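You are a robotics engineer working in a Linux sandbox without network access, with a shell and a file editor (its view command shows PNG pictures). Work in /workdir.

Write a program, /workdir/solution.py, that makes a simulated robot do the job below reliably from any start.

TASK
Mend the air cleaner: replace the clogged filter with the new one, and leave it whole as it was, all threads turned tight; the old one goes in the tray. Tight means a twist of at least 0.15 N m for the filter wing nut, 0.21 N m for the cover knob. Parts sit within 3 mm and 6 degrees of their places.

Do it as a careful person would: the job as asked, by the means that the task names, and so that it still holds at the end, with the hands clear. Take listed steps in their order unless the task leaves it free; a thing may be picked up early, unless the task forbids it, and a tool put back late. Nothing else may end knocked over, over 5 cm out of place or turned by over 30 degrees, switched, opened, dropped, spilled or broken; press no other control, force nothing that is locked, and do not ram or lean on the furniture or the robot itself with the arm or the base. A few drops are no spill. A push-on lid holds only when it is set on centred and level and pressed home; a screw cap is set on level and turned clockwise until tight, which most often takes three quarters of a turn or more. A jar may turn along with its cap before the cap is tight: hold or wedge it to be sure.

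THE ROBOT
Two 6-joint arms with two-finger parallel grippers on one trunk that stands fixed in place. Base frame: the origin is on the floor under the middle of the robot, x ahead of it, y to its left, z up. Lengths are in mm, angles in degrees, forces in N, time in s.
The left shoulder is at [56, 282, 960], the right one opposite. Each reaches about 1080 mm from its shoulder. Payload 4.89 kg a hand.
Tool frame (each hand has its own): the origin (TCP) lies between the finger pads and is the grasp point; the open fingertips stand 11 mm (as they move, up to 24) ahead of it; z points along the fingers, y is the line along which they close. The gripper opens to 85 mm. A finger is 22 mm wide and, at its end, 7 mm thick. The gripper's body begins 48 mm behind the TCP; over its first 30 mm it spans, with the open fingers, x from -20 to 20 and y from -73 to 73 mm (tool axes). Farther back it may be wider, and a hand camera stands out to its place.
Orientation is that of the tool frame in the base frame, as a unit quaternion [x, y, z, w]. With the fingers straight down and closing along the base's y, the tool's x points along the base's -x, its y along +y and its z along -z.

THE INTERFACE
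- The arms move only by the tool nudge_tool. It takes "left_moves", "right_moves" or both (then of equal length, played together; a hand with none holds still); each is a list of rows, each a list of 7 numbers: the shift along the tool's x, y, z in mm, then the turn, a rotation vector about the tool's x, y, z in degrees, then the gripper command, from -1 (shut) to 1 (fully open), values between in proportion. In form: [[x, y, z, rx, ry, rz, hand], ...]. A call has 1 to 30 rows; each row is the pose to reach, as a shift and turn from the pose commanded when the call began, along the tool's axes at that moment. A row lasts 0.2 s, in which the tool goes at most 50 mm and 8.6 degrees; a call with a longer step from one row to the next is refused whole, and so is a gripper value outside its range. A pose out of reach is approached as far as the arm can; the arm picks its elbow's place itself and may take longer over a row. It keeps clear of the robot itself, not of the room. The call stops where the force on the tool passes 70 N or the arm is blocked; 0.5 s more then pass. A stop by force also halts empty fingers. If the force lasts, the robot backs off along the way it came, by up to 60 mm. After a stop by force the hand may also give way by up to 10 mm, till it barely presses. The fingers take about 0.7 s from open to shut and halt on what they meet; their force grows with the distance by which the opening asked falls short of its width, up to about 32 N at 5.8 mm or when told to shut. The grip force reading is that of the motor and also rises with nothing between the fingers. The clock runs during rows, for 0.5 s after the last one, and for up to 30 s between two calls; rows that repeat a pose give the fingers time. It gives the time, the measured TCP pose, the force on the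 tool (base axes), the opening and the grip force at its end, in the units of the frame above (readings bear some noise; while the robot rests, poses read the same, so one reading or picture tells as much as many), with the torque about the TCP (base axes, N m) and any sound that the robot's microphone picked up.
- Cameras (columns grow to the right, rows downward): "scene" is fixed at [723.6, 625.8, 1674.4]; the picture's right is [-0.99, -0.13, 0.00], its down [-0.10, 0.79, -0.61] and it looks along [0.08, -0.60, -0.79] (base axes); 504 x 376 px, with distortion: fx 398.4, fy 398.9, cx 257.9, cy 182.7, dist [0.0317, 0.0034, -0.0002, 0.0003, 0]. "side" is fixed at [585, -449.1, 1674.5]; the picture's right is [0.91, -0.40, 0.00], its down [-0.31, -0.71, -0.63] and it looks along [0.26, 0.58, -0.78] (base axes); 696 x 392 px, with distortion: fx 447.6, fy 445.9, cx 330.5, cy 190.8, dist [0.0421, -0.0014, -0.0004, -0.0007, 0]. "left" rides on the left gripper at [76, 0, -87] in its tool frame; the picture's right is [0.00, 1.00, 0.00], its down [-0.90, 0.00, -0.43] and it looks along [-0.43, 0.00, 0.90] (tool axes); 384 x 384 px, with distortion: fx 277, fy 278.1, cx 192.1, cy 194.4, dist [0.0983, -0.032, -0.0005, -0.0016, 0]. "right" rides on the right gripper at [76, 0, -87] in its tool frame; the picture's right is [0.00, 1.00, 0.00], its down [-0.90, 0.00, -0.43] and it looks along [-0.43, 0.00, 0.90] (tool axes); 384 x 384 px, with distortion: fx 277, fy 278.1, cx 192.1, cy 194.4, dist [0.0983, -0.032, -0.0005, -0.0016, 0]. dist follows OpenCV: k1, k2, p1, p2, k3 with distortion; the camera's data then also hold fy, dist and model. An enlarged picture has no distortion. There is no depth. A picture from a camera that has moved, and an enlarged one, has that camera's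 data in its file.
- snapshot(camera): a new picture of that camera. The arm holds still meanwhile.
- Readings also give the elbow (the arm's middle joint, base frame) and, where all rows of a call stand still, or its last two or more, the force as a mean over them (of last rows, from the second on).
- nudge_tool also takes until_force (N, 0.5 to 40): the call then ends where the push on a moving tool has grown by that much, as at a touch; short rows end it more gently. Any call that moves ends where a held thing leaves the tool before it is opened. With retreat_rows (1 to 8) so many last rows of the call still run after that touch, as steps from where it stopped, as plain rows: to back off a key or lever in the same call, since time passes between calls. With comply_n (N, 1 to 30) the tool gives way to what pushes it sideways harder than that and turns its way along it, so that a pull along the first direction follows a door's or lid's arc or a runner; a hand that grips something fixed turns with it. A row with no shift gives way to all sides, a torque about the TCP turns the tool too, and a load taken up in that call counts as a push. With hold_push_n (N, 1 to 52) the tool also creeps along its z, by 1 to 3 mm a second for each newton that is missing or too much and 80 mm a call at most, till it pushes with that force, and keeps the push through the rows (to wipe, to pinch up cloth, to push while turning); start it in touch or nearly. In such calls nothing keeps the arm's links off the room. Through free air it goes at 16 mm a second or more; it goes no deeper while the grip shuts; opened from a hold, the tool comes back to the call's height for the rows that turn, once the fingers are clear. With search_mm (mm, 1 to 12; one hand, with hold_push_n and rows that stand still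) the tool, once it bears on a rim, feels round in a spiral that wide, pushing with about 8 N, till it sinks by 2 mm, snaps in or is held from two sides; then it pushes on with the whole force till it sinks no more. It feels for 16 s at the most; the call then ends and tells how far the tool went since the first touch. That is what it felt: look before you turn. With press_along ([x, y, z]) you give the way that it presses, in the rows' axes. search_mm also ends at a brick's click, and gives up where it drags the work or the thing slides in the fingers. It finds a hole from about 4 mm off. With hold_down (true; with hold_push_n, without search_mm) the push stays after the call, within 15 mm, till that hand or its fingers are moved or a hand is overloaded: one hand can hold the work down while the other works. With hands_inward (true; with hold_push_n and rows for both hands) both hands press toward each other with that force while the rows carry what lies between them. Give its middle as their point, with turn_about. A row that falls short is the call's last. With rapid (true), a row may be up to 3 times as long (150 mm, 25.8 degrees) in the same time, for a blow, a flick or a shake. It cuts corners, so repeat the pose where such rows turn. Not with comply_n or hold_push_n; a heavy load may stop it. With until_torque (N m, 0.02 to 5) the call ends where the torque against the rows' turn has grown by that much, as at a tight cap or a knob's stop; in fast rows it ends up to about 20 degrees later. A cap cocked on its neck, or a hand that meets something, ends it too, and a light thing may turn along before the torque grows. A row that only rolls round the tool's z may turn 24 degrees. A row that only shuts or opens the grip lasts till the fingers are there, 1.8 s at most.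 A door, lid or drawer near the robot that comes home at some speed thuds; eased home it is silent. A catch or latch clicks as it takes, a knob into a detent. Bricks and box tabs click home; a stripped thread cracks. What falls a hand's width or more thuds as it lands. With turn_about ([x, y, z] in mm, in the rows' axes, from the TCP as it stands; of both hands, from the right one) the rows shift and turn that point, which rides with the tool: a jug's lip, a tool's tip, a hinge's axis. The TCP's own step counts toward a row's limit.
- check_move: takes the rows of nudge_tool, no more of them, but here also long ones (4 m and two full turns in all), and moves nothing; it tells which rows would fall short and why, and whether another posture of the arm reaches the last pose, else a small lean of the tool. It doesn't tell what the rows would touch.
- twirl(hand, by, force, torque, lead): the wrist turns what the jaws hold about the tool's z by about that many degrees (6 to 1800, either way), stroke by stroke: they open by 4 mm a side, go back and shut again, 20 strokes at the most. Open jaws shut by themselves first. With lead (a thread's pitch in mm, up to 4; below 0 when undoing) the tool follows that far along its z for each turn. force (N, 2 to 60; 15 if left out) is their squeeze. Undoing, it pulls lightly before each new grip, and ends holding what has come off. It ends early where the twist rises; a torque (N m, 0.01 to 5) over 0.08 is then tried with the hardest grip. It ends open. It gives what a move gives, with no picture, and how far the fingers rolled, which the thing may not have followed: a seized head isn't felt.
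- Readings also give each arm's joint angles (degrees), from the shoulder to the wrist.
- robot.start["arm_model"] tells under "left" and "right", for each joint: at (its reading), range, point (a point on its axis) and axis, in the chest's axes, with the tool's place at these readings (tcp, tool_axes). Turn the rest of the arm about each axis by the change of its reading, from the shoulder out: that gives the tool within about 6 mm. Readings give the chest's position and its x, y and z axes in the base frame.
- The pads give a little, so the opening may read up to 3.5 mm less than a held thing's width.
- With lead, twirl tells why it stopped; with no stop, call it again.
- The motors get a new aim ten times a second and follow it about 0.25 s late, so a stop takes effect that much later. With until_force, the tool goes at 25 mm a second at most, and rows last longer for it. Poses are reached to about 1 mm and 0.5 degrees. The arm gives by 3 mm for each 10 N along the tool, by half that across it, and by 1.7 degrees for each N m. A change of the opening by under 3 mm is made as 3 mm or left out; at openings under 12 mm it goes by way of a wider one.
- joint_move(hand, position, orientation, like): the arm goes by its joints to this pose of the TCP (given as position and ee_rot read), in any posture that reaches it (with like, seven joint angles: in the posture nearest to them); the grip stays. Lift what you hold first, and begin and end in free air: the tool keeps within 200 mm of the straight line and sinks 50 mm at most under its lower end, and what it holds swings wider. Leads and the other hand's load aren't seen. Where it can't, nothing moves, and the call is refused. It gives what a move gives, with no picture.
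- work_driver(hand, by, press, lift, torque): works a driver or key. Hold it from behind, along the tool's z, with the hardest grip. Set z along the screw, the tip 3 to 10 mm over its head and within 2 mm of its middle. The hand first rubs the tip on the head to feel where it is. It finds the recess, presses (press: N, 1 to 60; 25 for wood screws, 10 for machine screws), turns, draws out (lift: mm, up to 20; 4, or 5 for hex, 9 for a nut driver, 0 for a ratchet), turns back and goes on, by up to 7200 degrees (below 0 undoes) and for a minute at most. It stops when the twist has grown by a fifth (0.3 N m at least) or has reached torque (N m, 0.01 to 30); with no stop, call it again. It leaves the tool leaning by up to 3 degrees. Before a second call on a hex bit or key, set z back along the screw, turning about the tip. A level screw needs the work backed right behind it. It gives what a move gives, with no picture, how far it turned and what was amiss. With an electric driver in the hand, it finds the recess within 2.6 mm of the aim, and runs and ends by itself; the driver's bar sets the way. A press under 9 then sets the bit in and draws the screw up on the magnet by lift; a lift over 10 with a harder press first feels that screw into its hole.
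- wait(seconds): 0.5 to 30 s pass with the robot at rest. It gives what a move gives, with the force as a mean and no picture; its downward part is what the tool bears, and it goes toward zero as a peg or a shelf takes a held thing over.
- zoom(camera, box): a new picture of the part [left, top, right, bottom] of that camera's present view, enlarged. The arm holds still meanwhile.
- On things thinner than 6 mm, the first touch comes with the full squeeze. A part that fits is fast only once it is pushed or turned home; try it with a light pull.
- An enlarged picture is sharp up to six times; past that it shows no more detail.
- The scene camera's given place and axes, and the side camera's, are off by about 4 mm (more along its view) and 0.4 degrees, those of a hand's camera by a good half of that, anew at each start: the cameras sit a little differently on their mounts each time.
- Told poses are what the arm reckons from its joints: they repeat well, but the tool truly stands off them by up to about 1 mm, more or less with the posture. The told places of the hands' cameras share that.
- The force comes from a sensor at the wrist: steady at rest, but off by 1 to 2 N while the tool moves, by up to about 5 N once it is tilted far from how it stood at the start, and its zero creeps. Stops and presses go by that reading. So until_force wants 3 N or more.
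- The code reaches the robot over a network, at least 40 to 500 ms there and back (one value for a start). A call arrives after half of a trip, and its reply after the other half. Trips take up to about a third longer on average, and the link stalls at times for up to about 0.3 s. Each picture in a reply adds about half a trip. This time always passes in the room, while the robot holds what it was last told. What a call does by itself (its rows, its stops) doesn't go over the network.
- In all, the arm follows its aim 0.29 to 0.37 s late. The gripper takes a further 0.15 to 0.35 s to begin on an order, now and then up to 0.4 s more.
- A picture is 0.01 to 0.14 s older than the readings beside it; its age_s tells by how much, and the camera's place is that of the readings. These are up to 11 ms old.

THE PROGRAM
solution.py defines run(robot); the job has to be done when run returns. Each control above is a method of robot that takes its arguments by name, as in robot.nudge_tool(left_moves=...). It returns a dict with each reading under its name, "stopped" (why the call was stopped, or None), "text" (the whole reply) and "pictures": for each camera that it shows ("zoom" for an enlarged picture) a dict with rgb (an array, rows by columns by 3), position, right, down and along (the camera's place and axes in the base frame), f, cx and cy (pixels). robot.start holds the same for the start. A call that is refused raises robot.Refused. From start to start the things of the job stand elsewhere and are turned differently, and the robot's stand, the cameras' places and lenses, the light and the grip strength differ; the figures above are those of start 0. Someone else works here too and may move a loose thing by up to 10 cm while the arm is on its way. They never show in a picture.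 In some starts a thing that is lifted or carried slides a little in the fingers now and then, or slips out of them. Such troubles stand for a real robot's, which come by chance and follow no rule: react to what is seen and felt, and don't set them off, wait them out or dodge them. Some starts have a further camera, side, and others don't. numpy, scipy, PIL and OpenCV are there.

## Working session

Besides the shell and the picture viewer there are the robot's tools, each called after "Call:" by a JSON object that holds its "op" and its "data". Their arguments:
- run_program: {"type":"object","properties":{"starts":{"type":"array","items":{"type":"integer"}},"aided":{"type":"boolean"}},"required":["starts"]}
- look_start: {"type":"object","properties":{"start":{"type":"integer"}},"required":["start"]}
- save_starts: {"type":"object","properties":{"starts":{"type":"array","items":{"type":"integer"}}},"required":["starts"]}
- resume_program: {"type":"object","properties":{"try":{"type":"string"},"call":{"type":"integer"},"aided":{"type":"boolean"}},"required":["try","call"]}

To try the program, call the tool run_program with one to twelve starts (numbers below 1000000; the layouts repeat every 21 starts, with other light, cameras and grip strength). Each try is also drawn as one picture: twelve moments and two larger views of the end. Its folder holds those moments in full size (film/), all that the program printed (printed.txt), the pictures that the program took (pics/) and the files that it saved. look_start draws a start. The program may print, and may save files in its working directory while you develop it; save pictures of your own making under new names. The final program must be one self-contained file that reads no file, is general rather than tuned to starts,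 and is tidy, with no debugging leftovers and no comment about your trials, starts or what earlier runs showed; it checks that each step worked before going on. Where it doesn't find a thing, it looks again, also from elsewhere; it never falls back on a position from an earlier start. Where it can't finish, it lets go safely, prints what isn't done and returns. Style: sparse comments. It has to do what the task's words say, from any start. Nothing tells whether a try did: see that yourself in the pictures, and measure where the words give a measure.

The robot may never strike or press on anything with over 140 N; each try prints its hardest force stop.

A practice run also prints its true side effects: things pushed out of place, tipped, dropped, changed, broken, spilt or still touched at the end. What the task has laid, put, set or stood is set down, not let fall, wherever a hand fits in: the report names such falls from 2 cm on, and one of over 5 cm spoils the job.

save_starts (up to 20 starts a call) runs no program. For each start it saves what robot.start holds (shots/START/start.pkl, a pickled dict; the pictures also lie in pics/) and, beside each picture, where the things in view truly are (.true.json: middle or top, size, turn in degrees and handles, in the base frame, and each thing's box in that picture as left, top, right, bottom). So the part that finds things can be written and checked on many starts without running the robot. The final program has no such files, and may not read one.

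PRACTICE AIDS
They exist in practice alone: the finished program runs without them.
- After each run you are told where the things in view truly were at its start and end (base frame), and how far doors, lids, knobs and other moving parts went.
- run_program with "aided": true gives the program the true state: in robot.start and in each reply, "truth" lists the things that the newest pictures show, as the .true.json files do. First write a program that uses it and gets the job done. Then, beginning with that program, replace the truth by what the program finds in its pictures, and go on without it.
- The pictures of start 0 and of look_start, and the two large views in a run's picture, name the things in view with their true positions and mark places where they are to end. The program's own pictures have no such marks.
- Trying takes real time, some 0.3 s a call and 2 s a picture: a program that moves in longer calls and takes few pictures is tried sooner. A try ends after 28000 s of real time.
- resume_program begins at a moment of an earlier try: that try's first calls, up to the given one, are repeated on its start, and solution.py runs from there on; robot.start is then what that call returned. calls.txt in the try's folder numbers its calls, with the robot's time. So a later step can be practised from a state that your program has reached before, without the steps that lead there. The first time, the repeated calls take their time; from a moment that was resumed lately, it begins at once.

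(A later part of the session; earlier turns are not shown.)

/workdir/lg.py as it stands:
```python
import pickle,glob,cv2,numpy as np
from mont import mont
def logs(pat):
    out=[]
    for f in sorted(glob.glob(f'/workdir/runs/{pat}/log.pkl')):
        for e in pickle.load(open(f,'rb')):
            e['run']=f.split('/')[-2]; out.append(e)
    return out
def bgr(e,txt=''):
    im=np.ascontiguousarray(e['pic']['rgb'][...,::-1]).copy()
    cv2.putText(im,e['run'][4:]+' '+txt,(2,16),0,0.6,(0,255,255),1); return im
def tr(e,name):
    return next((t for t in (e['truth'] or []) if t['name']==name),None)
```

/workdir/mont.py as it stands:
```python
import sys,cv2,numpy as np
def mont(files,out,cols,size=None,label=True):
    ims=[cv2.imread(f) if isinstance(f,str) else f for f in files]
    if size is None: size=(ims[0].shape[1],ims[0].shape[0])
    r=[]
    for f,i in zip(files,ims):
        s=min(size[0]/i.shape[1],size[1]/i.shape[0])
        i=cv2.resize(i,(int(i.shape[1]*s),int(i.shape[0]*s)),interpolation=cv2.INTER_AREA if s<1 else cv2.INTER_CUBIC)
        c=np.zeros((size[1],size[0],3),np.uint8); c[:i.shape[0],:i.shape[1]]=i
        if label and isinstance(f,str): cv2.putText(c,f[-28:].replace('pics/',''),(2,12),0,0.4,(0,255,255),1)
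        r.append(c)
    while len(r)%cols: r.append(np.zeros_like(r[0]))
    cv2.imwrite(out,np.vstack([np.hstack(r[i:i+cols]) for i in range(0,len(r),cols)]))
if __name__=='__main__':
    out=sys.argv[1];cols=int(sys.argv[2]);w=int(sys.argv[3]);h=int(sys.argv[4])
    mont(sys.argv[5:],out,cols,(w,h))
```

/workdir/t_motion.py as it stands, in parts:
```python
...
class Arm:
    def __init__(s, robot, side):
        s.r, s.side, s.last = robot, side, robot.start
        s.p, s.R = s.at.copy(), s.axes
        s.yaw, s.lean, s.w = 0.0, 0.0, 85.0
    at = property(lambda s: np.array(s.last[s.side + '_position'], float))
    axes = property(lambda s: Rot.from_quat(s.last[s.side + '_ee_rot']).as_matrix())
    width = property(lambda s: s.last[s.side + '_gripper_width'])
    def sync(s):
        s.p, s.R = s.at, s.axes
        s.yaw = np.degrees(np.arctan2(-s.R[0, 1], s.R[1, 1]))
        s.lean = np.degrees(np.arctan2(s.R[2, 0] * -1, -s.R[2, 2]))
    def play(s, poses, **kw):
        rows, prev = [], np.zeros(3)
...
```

Call:
{"op": "run_program", "data": {"starts": [21,22,23,5,26,27,28,29,31,32,37,39], "aided": true}}

```text
start 21: the program ran to its end; ended at 381 s after 205 calls; force stops 0; side effects: none; picture: runs/015_start21/film.png
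truly, at the start (base frame, mm): new filter middle [664.0, 53.0, 765.0], turned -56.0 degrees; air cleaner cover middle [820.0, 150.0, 893.0], turned -90.0 degrees; cover knob middle [820.0, 150.0, 943.0], turned -90.0 degrees; scrap pan top [799.0, -69.0, 744.0], turned 74.0 degrees
truly, at the end (base frame, mm): new filter middle [664.0, 53.0, 765.0], turned -56.0 degrees; air cleaner cover middle [801.0, 411.0, 781.0], turned -71.0 degrees; filter wing nut middle [689.0, 409.0, 749.0], turned -160.0 degrees; cover knob middle [689.0, 300.0, 749.0], turned 67.0 degrees; scrap pan top [799.0, -69.0, 744.0], turned 74.0 degrees
-0.6 -0.2 -0.5 0.1 0.1 -0.1 -0.0 0.0 2.5 free after 9 w 31.6 90.7
-0.4 -0.2 -0.2 -0.6 0.0 0.0 0.0 0.0 -0.3 -0.6 -0.1 -0.2 2.0 2.1 free after 14 w 16.3 219.9

start 22: the program ran to its end; ended at 462 s after 208 calls; force stops 0; side effects: none; picture: runs/015_start22/film.png
truly, at the start (base frame, mm): new filter middle [818.0, 72.0, 765.0], turned 129.0 degrees; air cleaner cover middle [820.0, 150.0, 893.0], turned -90.0 degrees; cover knob middle [820.0, 150.0, 943.0], turned -90.0 degrees; scrap pan top [860.0, -160.0, 744.0], turned -90.0 degrees
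truly, at the end (base frame, mm): new filter middle [818.0, 72.0, 765.0], turned 129.0 degrees; air cleaner cover middle [772.0, 218.0, 781.0], turned -68.0 degrees; filter wing nut middle [690.0, 410.0, 749.0], turned 20.0 degrees; cover knob middle [690.0, 301.0, 749.0], turned 65.0 degrees; clogged filter middle [700.0, 189.0, 765.0], turned -83.0 degrees; scrap pan top [860.0, -160.0, 744.0], turned -90.0 degrees; tray middle [860.0, -160.0, 752.0], turned -90.0 degrees; service leaflet middle [1209.0, 150.0, 1013.0], turned -90.0 degrees
-0.5 0.1 -0.1 0.4 0.0 0.4 0.0 0.2 3.0 free after 9 w 31.5 100.7
-0.7 0.1 -0.1 -0.4 -0.4 -0.3 0.0 -0.2 -0.1 0.1 0.1 0.2 2.8 free after 13 w 16.5 241.8
MOVED nut [690. 410. 749.] [706.0, 359.0, 749.0] 325.7
STOP 456.2 [ 760.2  150.1 1039.7] stopped in row 7 (left hand): the held thing left the tool; the commanded pose is now the measured one 0.0
LOST cover 456.2 [ 760.2  150.1 1039.7] 0.0 [{'name': 'air cleaner cover', 'centre': [772.0, 218.0, 781.0], 'size': [58.0, 58.0, 82.0], 'yaw': -68.0, 'tilt': 0, 'foot_top_z': [740.0, 822.0]}, {'name': 'air cleaner cover', 'centre': [772.0, 218.0, 781.0], 'size': [58.0, 58.0, 82.0], 'yaw': -68.0, 'tilt': 0, 'foot_top_z': [740.0, 822.0]}]

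start 23: the program ran to its end; ended at 392 s after 205 calls; force stops 0; side effects: none; picture: runs/015_start23/film.png
truly, at the start (base frame, mm): new filter middle [847.0, -96.0, 765.0], turned 7.0 degrees; air cleaner cover middle [820.0, -150.0, 893.0], turned -90.0 degrees; cover knob middle [820.0, -150.0, 943.0], turned -90.0 degrees; scrap pan top [802.0, -274.0, 744.0], turned 116.0 degrees
truly, at the end (base frame, mm): new filter middle [847.0, -96.0, 765.0], turned 7.0 degrees; air cleaner cover middle [800.0, 111.0, 781.0], turned -69.0 degrees; filter wing nut middle [690.0, 111.0, 749.0], turned -160.0 degrees; cover knob middle [690.0, 1.0, 749.0], turned 67.0 degrees; clogged filter middle [700.0, -109.0, 765.0], turned -90.0 degrees; scrap pan top [802.0, -274.0, 744.0], turned 116.0 degrees; tray middle [802.0, -274.0, 752.0], turned 116.0 degrees
0.4 0.6 0.4 0.6 0.2 0.1 0.5 0.0 3.0 free after 9 w 31.5 92.5
SHORT [ 800.  110. 1035.] [ 806.1   15.4 1033.5]
SHORT [ 800.  110. 1000.] [798.  108.7 903.7]
-0.5 -0.2 -0.6 -0.2 0.2 -0.1 0.3 0.1 -0.2 -0.2 -0.2 -0.5 1.8 2.2 free after 14 w 16.5 222.1
SHORT [800. 110. 900.] [795.9 109.3 898.2]
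SHORT [ 800.  110. 1000.] [798.4 109.8 893.3]
SHORT [ 800.  110. 1040.] [ 789.5   40.  1039.5]
SHORT [800. 110. 900.] [799.1 109.2 889.5]
SHORT [ 799.  110. 1000.] [797.6 108.7 902.5]
SHORT [ 800.  110. 1040.] [ 788.3   41.  1040.3]

start 5: the program ran to its end; ended at 439 s after 205 calls; force stops 0; side effects: air cover is still touched; picture: runs/015_start5/film.png
truly, at the start (base frame, mm): new filter middle [800.0, 95.0, 765.0], turned 165.0 degrees; air cleaner cover middle [820.0, 200.0, 893.0], turned -90.0 degrees; cover knob middle [820.0, 200.0, 943.0], turned -90.0 degrees; scrap pan top [860.0, -110.0, 744.0], turned -90.0 degrees
truly, at the end (base frame, mm): new filter middle [800.0, 95.0, 765.0], turned 165.0 degrees; air cleaner cover middle [806.0, 452.0, 781.0], turned -68.0 degrees; filter wing nut middle [690.0, 460.0, 749.0], turned 20.0 degrees; cover knob middle [691.0, 350.0, 749.0], turned 66.0 degrees; clogged filter middle [699.0, 240.0, 765.0], turned -91.0 degrees; scrap pan top [860.0, -110.0, 744.0], turned -90.0 degrees
0.5 0.0 0.4 0.4 0.5 0.4 0.6 0.4 3.0 free after 9 w 31.7 95.5
-0.6 -0.7 -0.4 -0.7 -0.1 -0.4 -0.8 -0.9 -0.5 -0.4 -0.7 -0.3 2.0 1.9 2.6 free after 15 w 16.5 242.2
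STOP 434.0 [800.5 459.1 846.2] stopped in row 5 (left hand): the held thing left the tool; the commanded pose is now the measured one 0.0
LOST cover 434.0 [800.5 459.1 846.2] 0.0 [{'name': 'air cleaner cover', 'centre': [806.0, 452.0, 781.0], 'size': [58.0, 58.0, 82.0], 'yaw': -68.0, 'tilt': 0, 'foot_top_z': [740.0, 822.0]}, {'name': 'air cleaner cover', 'centre': [806.0, 452.0, 781.0], 'size': [58.0, 58.0, 82.0], 'yaw': -68.0, 'tilt': 0, 'foot_top_z': [740.0, 822.0]}]

start 26: the program ran to its end; ended at 370 s after 204 calls; force stops 0; side effects: none; picture: runs/015_start26/film.png
truly, at the start (base frame, mm): new filter middle [800.0, 95.0, 765.0], turned 165.0 degrees; air cleaner cover middle [820.0, 200.0, 893.0], turned -90.0 degrees; cover knob middle [820.0, 200.0, 943.0], turned -90.0 degrees; scrap pan top [860.0, -110.0, 744.0], turned -90.0 degrees
truly, at the end (base frame, mm): new filter middle [800.0, 95.0, 765.0], turned 165.0 degrees; air cleaner cover middle [800.0, 460.0, 781.0], turned -71.0 degrees; filter wing nut middle [690.0, 460.0, 749.0], turned 20.0 degrees; cover knob middle [691.0, 350.0, 749.0], turned 65.0 degrees; clogged filter middle [699.0, 239.0, 765.0], turned -76.0 degrees; scrap pan top [860.0, -110.0, 744.0], turned -90.0 degrees
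-0.0 -0.2 -0.4 -0.1 -0.5 -0.3 -0.5 -0.4 3.0 free after 9 w 31.6 90.1
-0.5 0.1 0.3 0.0 0.1 -0.4 0.1 -0.3 -0.3 -0.1 -0.3 -0.1 2.9 free after 13 w 16.4 211.3
SLID knob hand [ 0.3 -0.1  4.2] tilt 0 w 31.6 258.2

start 27: the program ran to its end; ended at 451 s after 204 calls; force stops 0; side effects: none; picture: runs/015_start27/film.png
truly, at the start (base frame, mm): new filter middle [753.0, -22.0, 765.0], turned -36.0 degrees; air cleaner cover middle [820.0, 100.0, 893.0], turned -90.0 degrees; cover knob middle [820.0, 100.0, 943.0], turned -90.0 degrees; scrap pan top [860.0, -210.0, 744.0], turned -90.0 degrees
truly, at the end (base frame, mm): new filter middle [753.0, -22.0, 765.0], turned -36.0 degrees; air cleaner cover middle [801.0, 361.0, 781.0], turned -70.0 degrees; filter wing nut middle [691.0, 360.0, 749.0], turned 20.0 degrees; cover knob middle [690.0, 250.0, 749.0], turned 66.0 degrees; scrap pan top [860.0, -210.0, 744.0], turned -90.0 degrees
-0.4 -0.1 0.2 0.0 0.4 0.7 0.4 0.5 2.9 free after 9 w 31.4 100.0
-0.5 0.1 -0.3 -0.2 -0.2 0.2 0.5 0.4 0.4 0.3 -0.3 0.1 2.7 free after 13 w 16.3 236.9

start 28: the program ran to its end; ended at 402 s after 204 calls; force stops 0; side effects: none; picture: runs/015_start28/film.png
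truly, at the start (base frame, mm): new filter middle [838.0, -19.0, 765.0], turned 30.0 degrees; air cleaner cover middle [820.0, 150.0, 893.0], turned -90.0 degrees; cover knob middle [820.0, 150.0, 943.0], turned -90.0 degrees; scrap pan top [860.0, -160.0, 744.0], turned -90.0 degrees
truly, at the end (base frame, mm): new filter middle [838.0, -19.0, 765.0], turned 30.0 degrees; air cleaner cover middle [799.0, 411.0, 781.0], turned -70.0 degrees; filter wing nut middle [690.0, 409.0, 749.0], turned 28.0 degrees; cover knob middle [692.0, 300.0, 749.0], turned 67.0 degrees; clogged filter middle [701.0, 190.0, 765.0], turned -90.0 degrees; scrap pan top [860.0, -160.0, 744.0], turned -90.0 degrees
-0.0 0.8 0.6 0.3 1.1 0.9 0.5 0.8 3.5 free after 9 w 31.7 94.7
-0.4 0.0 -0.2 0.1 0.1 0.1 0.3 0.2 0.1 -0.1 -0.1 -0.4 3.1 free after 13 w 16.3 223.3
SLID knob high [1.  0.5 4.2] tilt 1 w 31.7 341.7
SLID knob hand [0.7 0.  4.3] tilt 1 w 31.7 346.0

start 29: the program ran to its end; ended at 464 s after 204 calls; force stops 0; side effects: none; picture: runs/015_start29/film.png
truly, at the start (base frame, mm): new filter middle [737.0, 94.0, 765.0], turned -59.0 degrees; air cleaner cover middle [820.0, 200.0, 893.0], turned -90.0 degrees; cover knob middle [820.0, 200.0, 943.0], turned -90.0 degrees; scrap pan top [788.0, -35.0, 744.0], turned 162.0 degrees
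truly, at the end (base frame, mm): new filter middle [737.0, 94.0, 765.0], turned -59.0 degrees; air cleaner cover middle [801.0, 460.0, 781.0], turned -61.0 degrees; filter wing nut middle [691.0, 460.0, 749.0], turned 35.0 degrees; cover knob middle [692.0, 351.0, 749.0], turned 65.0 degrees; clogged filter middle [699.0, 241.0, 765.0], turned -91.0 degrees; scrap pan top [788.0, -35.0, 744.0], turned 162.0 degrees
-0.5 -0.3 -0.1 -0.3 0.2 0.2 0.1 0.2 3.1 free after 9 w 31.6 99.9
-0.4 -0.2 -0.4 0.2 0.7 0.2 0.2 0.0 0.2 0.2 0.3 0.6 2.5 free after 13 w 16.4 242.2
SLID old lift [-1.6  0.2 -6.9] tilt 1 w 47.6 270.3
SLID old hand [-0.9  0.4 -7.6] tilt 1 w 47.6 275.0

start 31: the program ran to its end; ended at 420 s after 204 calls; force stops 0; side effects: none; picture: runs/015_start31/film.png
truly, at the start (base frame, mm): new filter middle [667.0, -77.0, 765.0], turned -50.0 degrees; air cleaner cover middle [820.0, 150.0, 893.0], turned -90.0 degrees; cover knob middle [820.0, 150.0, 943.0], turned -90.0 degrees; scrap pan top [864.0, -64.0, 744.0], turned 1.0 degrees
truly, at the end (base frame, mm): new filter middle [667.0, -77.0, 765.0], turned -50.0 degrees; air cleaner cover middle [801.0, 410.0, 781.0], turned -70.0 degrees; filter wing nut middle [691.0, 411.0, 749.0], turned 21.0 degrees; cover knob middle [691.0, 300.0, 749.0], turned 68.0 degrees; clogged filter middle [700.0, 190.0, 765.0], turned -90.0 degrees; scrap pan top [864.0, -64.0, 744.0], turned 1.0 degrees
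0.1 0.0 0.5 0.3 0.5 0.4 0.9 0.3 3.0 free after 9 w 31.6 96.0
0.3 0.1 -0.3 0.0 0.2 -0.2 -0.1 -0.4 0.2 0.0 0.0 0.0 2.4 free after 13 w 16.5 228.3
SLID nut high [ 0.3 -0.2  0.9] tilt 2 w 17.3 305.4

start 32: the program ran to its end; ended at 420 s after 204 calls; force stops 0; side effects: none; picture: runs/015_start32/film.png
truly, at the start (base frame, mm): new filter middle [802.0, 2.0, 765.0], turned 4.0 degrees; air cleaner cover middle [820.0, 50.0, 893.0], turned -90.0 degrees; cover knob middle [820.0, 50.0, 943.0], turned -90.0 degrees; scrap pan top [676.0, -172.0, 744.0], turned -176.0 degrees; tray middle [676.0, -172.0, 752.0], turned -176.0 degrees
truly, at the end (base frame, mm): new filter middle [802.0, 2.0, 765.0], turned 4.0 degrees; air cleaner cover middle [800.0, 310.0, 781.0], turned -60.0 degrees; filter wing nut middle [690.0, 309.0, 749.0], turned 20.0 degrees; cover knob middle [690.0, 200.0, 749.0], turned 64.0 degrees; clogged filter middle [700.0, 89.0, 765.0], turned -96.0 degrees; scrap pan top [676.0, -172.0, 744.0], turned -176.0 degrees
-0.0 -0.2 -0.1 0.1 0.1 -0.1 0.0 0.4 2.8 free after 9 w 31.6 94.8
0.3 0.3 -0.3 0.4 0.4 0.5 0.5 0.7 0.2 0.3 0.4 0.4 2.7 free after 13 w 16.5 226.7

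start 37: the program ran to its end; ended at 289 s after 128 calls; force stops 0; side effects: none; picture: runs/015_start37/film.png
truly, at the start (base frame, mm): new filter middle [792.0, -49.0, 765.0], turned 176.0 degrees; air cleaner cover middle [820.0, 150.0, 893.0], turned -90.0 degrees; cover knob middle [820.0, 150.0, 943.0], turned -90.0 degrees; scrap pan top [860.0, -160.0, 744.0], turned -90.0 degrees
truly, at the end (base frame, mm): new filter middle [792.0, -49.0, 765.0], turned 176.0 degrees; air cleaner cover middle [800.0, 411.0, 781.0], turned -83.0 degrees; filter wing nut middle [691.0, 411.0, 749.0], turned -27.0 degrees; cover knob middle [690.0, 300.0, 749.0], turned 45.0 degrees; clogged filter middle [701.0, 191.0, 765.0], turned -90.0 degrees; scrap pan top [860.0, -160.0, 744.0], turned -90.0 degrees; tray middle [860.0, -160.0, 752.0], turned -90.0 degrees; service leaflet middle [1209.0, 150.0, 1013.0], turned -90.0 degrees
0.1 0.4 0.1 0.4 0.4 0.2 0.5 0.3 2.6 free after 9 w 31.7 91.0
SLID knob hand [ 0.3 -0.4  3.7] tilt 0 w 31.7 100.4
-0.1 0.1 0.0 0.0 0.0 0.3 0.5 0.0 0.0 0.0 0.5 0.5 2.9 free after 13 w 16.3 216.6
STOP 282.8 [691.  410.1 903.7] stopped in row 4 (left hand): the held thing left the tool; the commanded pose is now the measured one 0.0
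LOST nut 285.3 [ 759.6  149.8 1039.5] 0.0 [None, {'name': 'filter wing nut', 'centre': [691.0, 411.0, 749.0], 'size': [38.0, 17.0, 19.0], 'yaw': -27.0, 'tilt': 0, 'foot_top_z': [740.0, 759.0]}]

start 39: the program ran to its end; ended at 444 s after 212 calls; force stops 0; side effects: none; picture: runs/015_start39/film.png
truly, at the start (base frame, mm): new filter middle [815.0, 87.0, 765.0], turned -32.0 degrees; air cleaner cover middle [820.0, 250.0, 893.0], turned -90.0 degrees; cover knob middle [820.0, 250.0, 943.0], turned -90.0 degrees; scrap pan top [860.0, -60.0, 744.0], turned -90.0 degrees
truly, at the end (base frame, mm): new filter middle [815.0, 87.0, 765.0], turned -32.0 degrees; air cleaner cover middle [799.0, 510.0, 781.0], turned -70.0 degrees; filter wing nut middle [690.0, 509.0, 749.0], turned 20.0 degrees; cover knob middle [689.0, 400.0, 749.0], turned 67.0 degrees; scrap pan top [860.0, -60.0, 744.0], turned -90.0 degrees
0.9 0.7 0.2 0.5 0.1 0.2 0.4 0.3 3.5 free after 9 w 31.6 97.6
-0.3 0.5 0.5 -0.2 0.1 0.2 -0.4 0.1 0.5 -0.3 -0.2 0.1 2.5 free after 13 w 16.4 233.9
MOVED nut [690. 510. 749.] [649.0, 452.0, 749.0] 311.4
```

```bash
cd /workdir && python3 - <<'E'
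from lg import *
L=logs('015*')
rows=[]
for tag,k in (('stud nut',0),('hand nut',0),('hover nut',1),('hand cover',0),('hover cover',0),('hand knob',0),('parts',0)):
    for r in sorted({e['run'] for e in L})[:9]:
        es=[e for e in L if e['run']==r and e['tag']==tag]
        rows.append(bgr(es[min(k,len(es)-1)]))
mont(rows,'v/a.png',9,(210,210))
E
```

```text
(no output)
```

View /workdir/v/a.png

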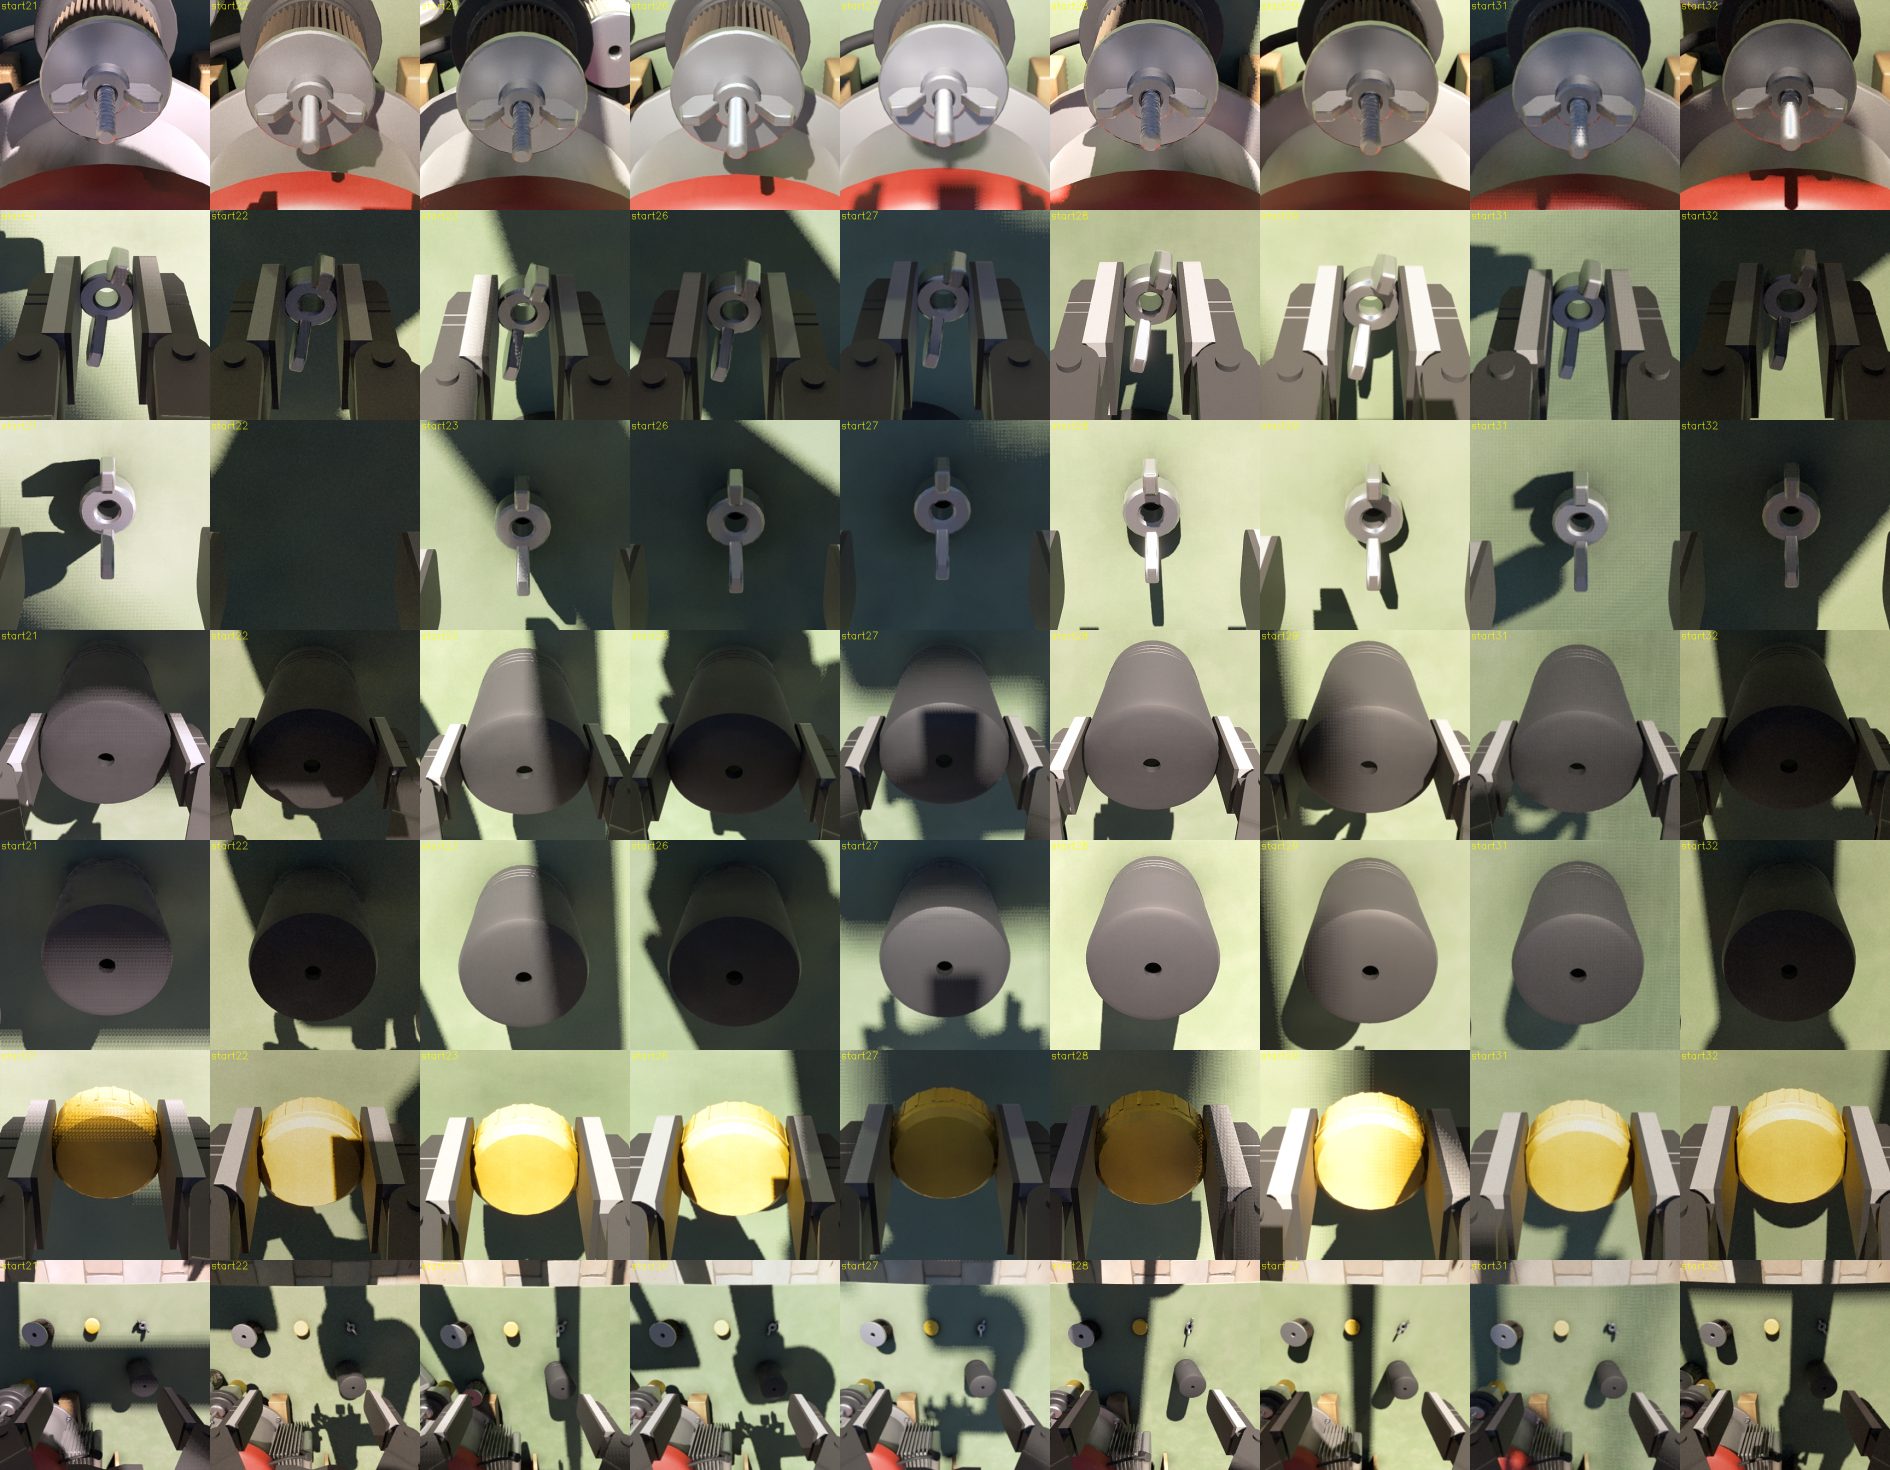

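```bash
cd /workdir && mkdir -p src && cat > src/10_vision.py <<'E'
def unit(v):
    return v / np.maximum(np.linalg.norm(v, axis=-1, keepdims=True), 1e-9)


def turned(*angles, order='Z'):
    return Rot.from_euler(order, angles if len(order) > 1 else angles[0], degrees=True).as_matrix()


def ring(r, z, n=32):
    a = np.arange(n) * 2 * np.pi / n
    return np.c_[r * np.cos(a), r * np.sin(a), np.full(n, z)]


def lathe(*profile):
    return np.vstack([ring(r, z) for r, z in profile])


def block(xs, ys, zs):
    return np.array(list(itertools.product(xs, ys, zs)), float)


def wing(sign):
    outline = [(5.5, 1.5), (14.5, 5.5), (19, 12.5), (17.5, 19), (12, 19), (5.5, 9.5)]
    return np.array([(sign * x, y, z) for x, z in outline for y in (-1.9, 1.9)])


def hidden(planes, eye, points):
    """Which points a convex body, given by its face planes, hides from the eye."""
    a = planes[:, :3] @ eye + planes[:, 3]
    b = points @ planes[:, :3].T + planes[:, 3] + 0.15
    t = a / np.where(np.abs(a - b) < 1e-9, 1e-9, a - b)
    enter = np.where(a > b, t, 0).max(1)
    leave = np.where(a < b, t, 1).min(1)
    return np.maximum(enter, 0) < np.minimum(leave, 1)


class Shape:
    """Convex pieces with points along their edges; rims are (radius, height, facing) of holes."""

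    def __init__(self, pieces, rims=(), spacing=1.5):
        self.planes, self.corners, rows = [], np.vstack(pieces), []
        for piece in pieces:
            hull = ConvexHull(piece)
            self.planes.append(np.unique(hull.equations.round(5), axis=0))
            for i, k in itertools.product(range(len(hull.simplices)), range(3)):
                j = hull.neighbors[i, k]
                faces = hull.equations[[i, j], :3]
                if j > i and faces[0] @ faces[1] < 0.9999:
                    a, b = piece[np.delete(hull.simplices[i], k)]
                    n = max(1, round(np.linalg.norm(b - a) / spacing))
                    rows += [[a + (b - a) * (m + 0.5) / n, unit(b - a), *faces] for m in range(n)]
        self.is_rim = np.arange(len(rows) + 24 * len(rims)) >= len(rows)
        for r, z, facing in rims:
            rows += [[p, np.cross([0, 0, 1], p) / r, [0, 0, facing], [0, 0, facing]] for p in ring(r, z, 24)]
        self.points, self.tangents, self.face_a, self.face_b = np.array(rows).transpose(1, 0, 2)
        self.is_crease = (self.face_a * self.face_b).sum(1) < 0.5

    def edges(self, view, R, t):
        """Indices of the edge points that show in the view, and which of them are outline."""
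        eye = R.T @ (view.position - t)
        a = ((eye - self.points) * self.face_a).sum(1) > 0
        b = ((eye - self.points) * self.face_b).sum(1) > 0
        i = np.flatnonzero((a ^ b) | (a & (self.is_crease | self.is_rim)))
        for planes in self.planes:
            i = i[~hidden(planes, eye, self.points[i])]
        return i, (a ^ b)[i]


class View:
    """A hand camera's picture; calibration is its shift (3), turn (3) and focal scale error."""

    def __init__(self, picture, calibration):
        self.picture, self.rgb = picture, picture['rgb']
        self.centre = np.array([picture['cx'], picture['cy']])
        self.dist = np.array(picture.get('dist', (0, 0, 0, 0)))
        self.calibrate(calibration)
        self.screens = []

    def calibrate(self, c):
        told = np.array([self.picture[k] for k in ('right', 'down', 'along')])
        self.position = self.picture['position'] + c[:3] @ told
        self.axes = Rot.from_rotvec(c[3:6], degrees=True).as_matrix() @ told
        self.f = np.array([self.picture['f'], self.picture.get('fy', self.picture['f'])]) * (1 + c[6] / 100)

    def project(self, points):
        q = (points - self.position) @ self.axes.T
        xy = q[..., :2] / np.maximum(q[..., 2:], 1.0)
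        r2 = np.minimum((xy ** 2).sum(-1, keepdims=True), 1.2)
        k1, k2, p1, p2 = self.dist[:4]
        p = np.array([p2, p1])
        return self.centre + self.f * (xy * (1 + k1 * r2 + k2 * r2 ** 2 + 2 * (xy @ p)[..., None]) + r2 * p)

    def scale(self, point):
        return self.f[0] / max((point - self.position) @ self.axes[2], 1.0)

    def shows(self, points, margin=3):
        uv = self.project(points)
        ok = ((uv > margin) & (uv < np.array(self.rgb.shape[1::-1]) - 1 - margin)).all(-1)
        for planes in self.screens:
            ok &= ~hidden(planes, self.position, points)
        return ok

    @functools.cached_property
    def tones(self):
        """Log brightness, greenness and warmth."""
        r, g, b = cv2.split(np.log(cv2.GaussianBlur(self.rgb.astype(np.float32), (0, 0), 0.9) + 6))
        return cv2.merge([(r + g + b) / 3, 3 * (g - (r + b) / 2), 1.2 * (r - b)])


def sample(image, uv):
    flat = np.ascontiguousarray(uv, np.float32).reshape(-1, uv.shape[-2], 2)
    out = cv2.remap(image, flat, None, cv2.INTER_LINEAR, borderMode=cv2.BORDER_REPLICATE)
    return out.reshape(*uv.shape[:-1], *image.shape[2:])


def match_edges(view, shape, R, t, reach):
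    """For each showing edge point: model point, picture normal, nearest edge pixel, weight, distance."""
    i, outline = shape.edges(view, R, t)
    i = i[view.shows(shape.points[i] @ R.T + t)]
    world = shape.points[i] @ R.T + t
    uv = view.project(world)
    along = unit(view.project(world + shape.tangents[i] @ R.T) - uv)
    normal = along[:, ::-1] * [1, -1]
    steps = np.arange(-np.ceil(2 * reach) - 2, np.ceil(2 * reach) + 2.1, 0.5)
    line = uv[:, None] + steps[:, None] * normal[:, None]
    profile = np.stack([sample(view.tones, line + k * along[:, None]) for k in (-2, -1, 0, 1, 2)])
    across = np.linalg.norm((profile[:, :, 4:] - profile[:, :, :-4]).mean(0), axis=-1)
    lengthwise = np.linalg.norm((profile[3:] - profile[:2]).mean(0), axis=-1)[:, 2:-2] * 2 / 3
    a, b, c = across[:, :-2], across[:, 1:-1], across[:, 2:]
    offset = steps[3:-3] + 0.25 * (a - c) / np.minimum(a - 2 * b + c, -1e-6)
    strength = np.maximum(b - 1.5 * lengthwise[:, 1:-1], 0) ** 2
    merit = strength / (strength + 0.07 ** 2) * ((b > a) & (b >= c)) * np.exp(-0.5 * (offset / reach) ** 2)
    best = (np.arange(len(i)), (merit * b ** 0.3).argmax(1))
    return shape.points[i], normal, uv + normal * offset[best][:, None], merit[best]


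def misfit(view, R, t, matches):
    points, normal, pixels, weight = matches
    return ((view.project(points @ R.T + t) - pixels) * normal).sum(1) * np.sqrt(weight)


def fit(view, shape, place, x, spread, reach=(3, 2, 1.2, 0.8, 0.5, 0.35, 0.35)):
    """Refine the numbers x of the pose place(x), whose doubt is spread; gives them and the fit's quality."""
    x = first = np.array(x, float)
    spread = np.array(spread, float)
    for mm in reach:
        R, t = place(x)
        scale = view.scale(t)
        if view.shows(shape.points[::7] @ R.T + t).mean() < 0.25:
            return x, 0.0
        matches = match_edges(view, shape, R, t, max(1.0, mm * scale))
        miss = misfit(view, R, t, matches)
        J = np.stack([misfit(view, *place(x + 0.01 * e), matches) - miss for e in np.eye(len(x))], 1) / 0.01
        trust = 1 / (scale * max(mm, 0.5)) ** 2
        x = x - np.linalg.solve(J.T @ J * trust + np.diag(spread ** -2.0), J.T @ miss * trust + (x - first) / spread ** 2)
    return x, float(matches[3].mean())
E
cat > src/00_head.py <<'E'
"""Replace an air cleaner's filter: undo knob, cover and wing nut, swap the filter, build it up again."""
import functools
import itertools

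import cv2
import numpy as np
from scipy.optimize import least_squares
from scipy.spatial import ConvexHull
from scipy.spatial.transform import Rotation as Rot


E
cat > dev.py <<'E'
import glob
for f in sorted(glob.glob('/workdir/src/[0-3]*.py')): exec(open(f).read())
from lg import *
np.set_printoptions(suppress=True, precision=2, linewidth=170)
Z7=np.zeros(7)
def draw(v, shape, R, t, k=2, gain=True, txt=''):
    im=np.ascontiguousarray(v.rgb[...,::-1])
    if gain:
        g=np.log(im.astype(np.float32)+6); lo,hi=np.percentile(g,[0.5,99.5]); im=np.clip((g-lo)/(hi-lo)*255,0,255).astype(np.uint8)
    im=cv2.resize(im,None,fx=k,fy=k,interpolation=cv2.INTER_CUBIC)
    if R is not None:
        i,o=shape.edges(v,R,t); W=shape.points[i]@R.T+t; sh=v.shows(W)
        for p,s in zip(v.project(W),sh): cv2.circle(im,(int(((p[0]+.5)*k-.5)*16),int(((p[1]+.5)*k-.5)*16)),int(10*k),(0,0,255) if s else (255,128,0),-1,cv2.LINE_AA,4)
    cv2.putText(im,txt,(4,14*k),0,0.5*k,(0,255,255),k)
    return im
E
python3 - <<'E'
from dev import *
L=logs('015*')
S=dict(knob=Shape([lathe((15.7,7),(15.7,16.5),(14.2,18)),lathe((8,0),(8,7.5))]),
 cover=Shape([lathe((29,0),(29,79),(28,81),(26,82))],[(3.7,82,1)]),
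 old=Shape([lathe((24,0),(24,50))],[(4.5,50,1)]),
 nut=Shape([lathe((8.5,0),(8.5,9.5)),wing(1),wing(-1)],[(3.6,9.5,1)]))
N = dict(knob='cover knob', cover='air cleaner cover', nut='filter wing nut', old='clogged filter')
ims=[]
for run,tag,k in (('29','hover knob',0),('28','hover cover',0),('28','hover old',0),('28','hover nut',0),('21','stud nut',0),('27','hover nut',0)):
    e=[e for e in L if e['run'].endswith(run) and e['tag']==tag][k]; n=tag.split()[1]
    t=tr(e,N[n]); v=View(e['pic'],Z7)
    place=lambda x:(turned(x[3]),x[:3])
    x,q=fit(v,S[n],place,[*t['centre'][:2],t['foot_top_z'][0],t['yaw']],[5,5,5,10 if n=='nut' else .01])
    print(tag,x,q,t['centre'],t['yaw'])
    ims.append(draw(v,S[n],*place(x)))
mont(ims,'v/a.png',3,(640,640))
E
```

```text
hover knob [685.3  351.81 746.59  45.  ] 0.921766680409512 [690.0, 350.0, 749.0] 45.0
hover cover [798.84 409.34 739.17 -90.  ] 0.6945524133057224 [799.0, 410.0, 781.0] -90.0
hover old [701.19 188.69 738.48 -90.  ] 0.676881316916158 [701.0, 190.0, 765.0] -90.0
hover nut [690.6  408.54 737.67  -9.6 ] 0.5899830640982247 [691.0, 409.0, 749.0] -10.0
stud nut [818.61 149.06 904.65 -89.87] 0.5390198415612322 [820.0, 150.0, 917.0] -90.0
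hover nut [693.05 360.58 735.46  -6.66] 0.5915326460544095 [692.0, 361.0, 749.0] -6.0
```

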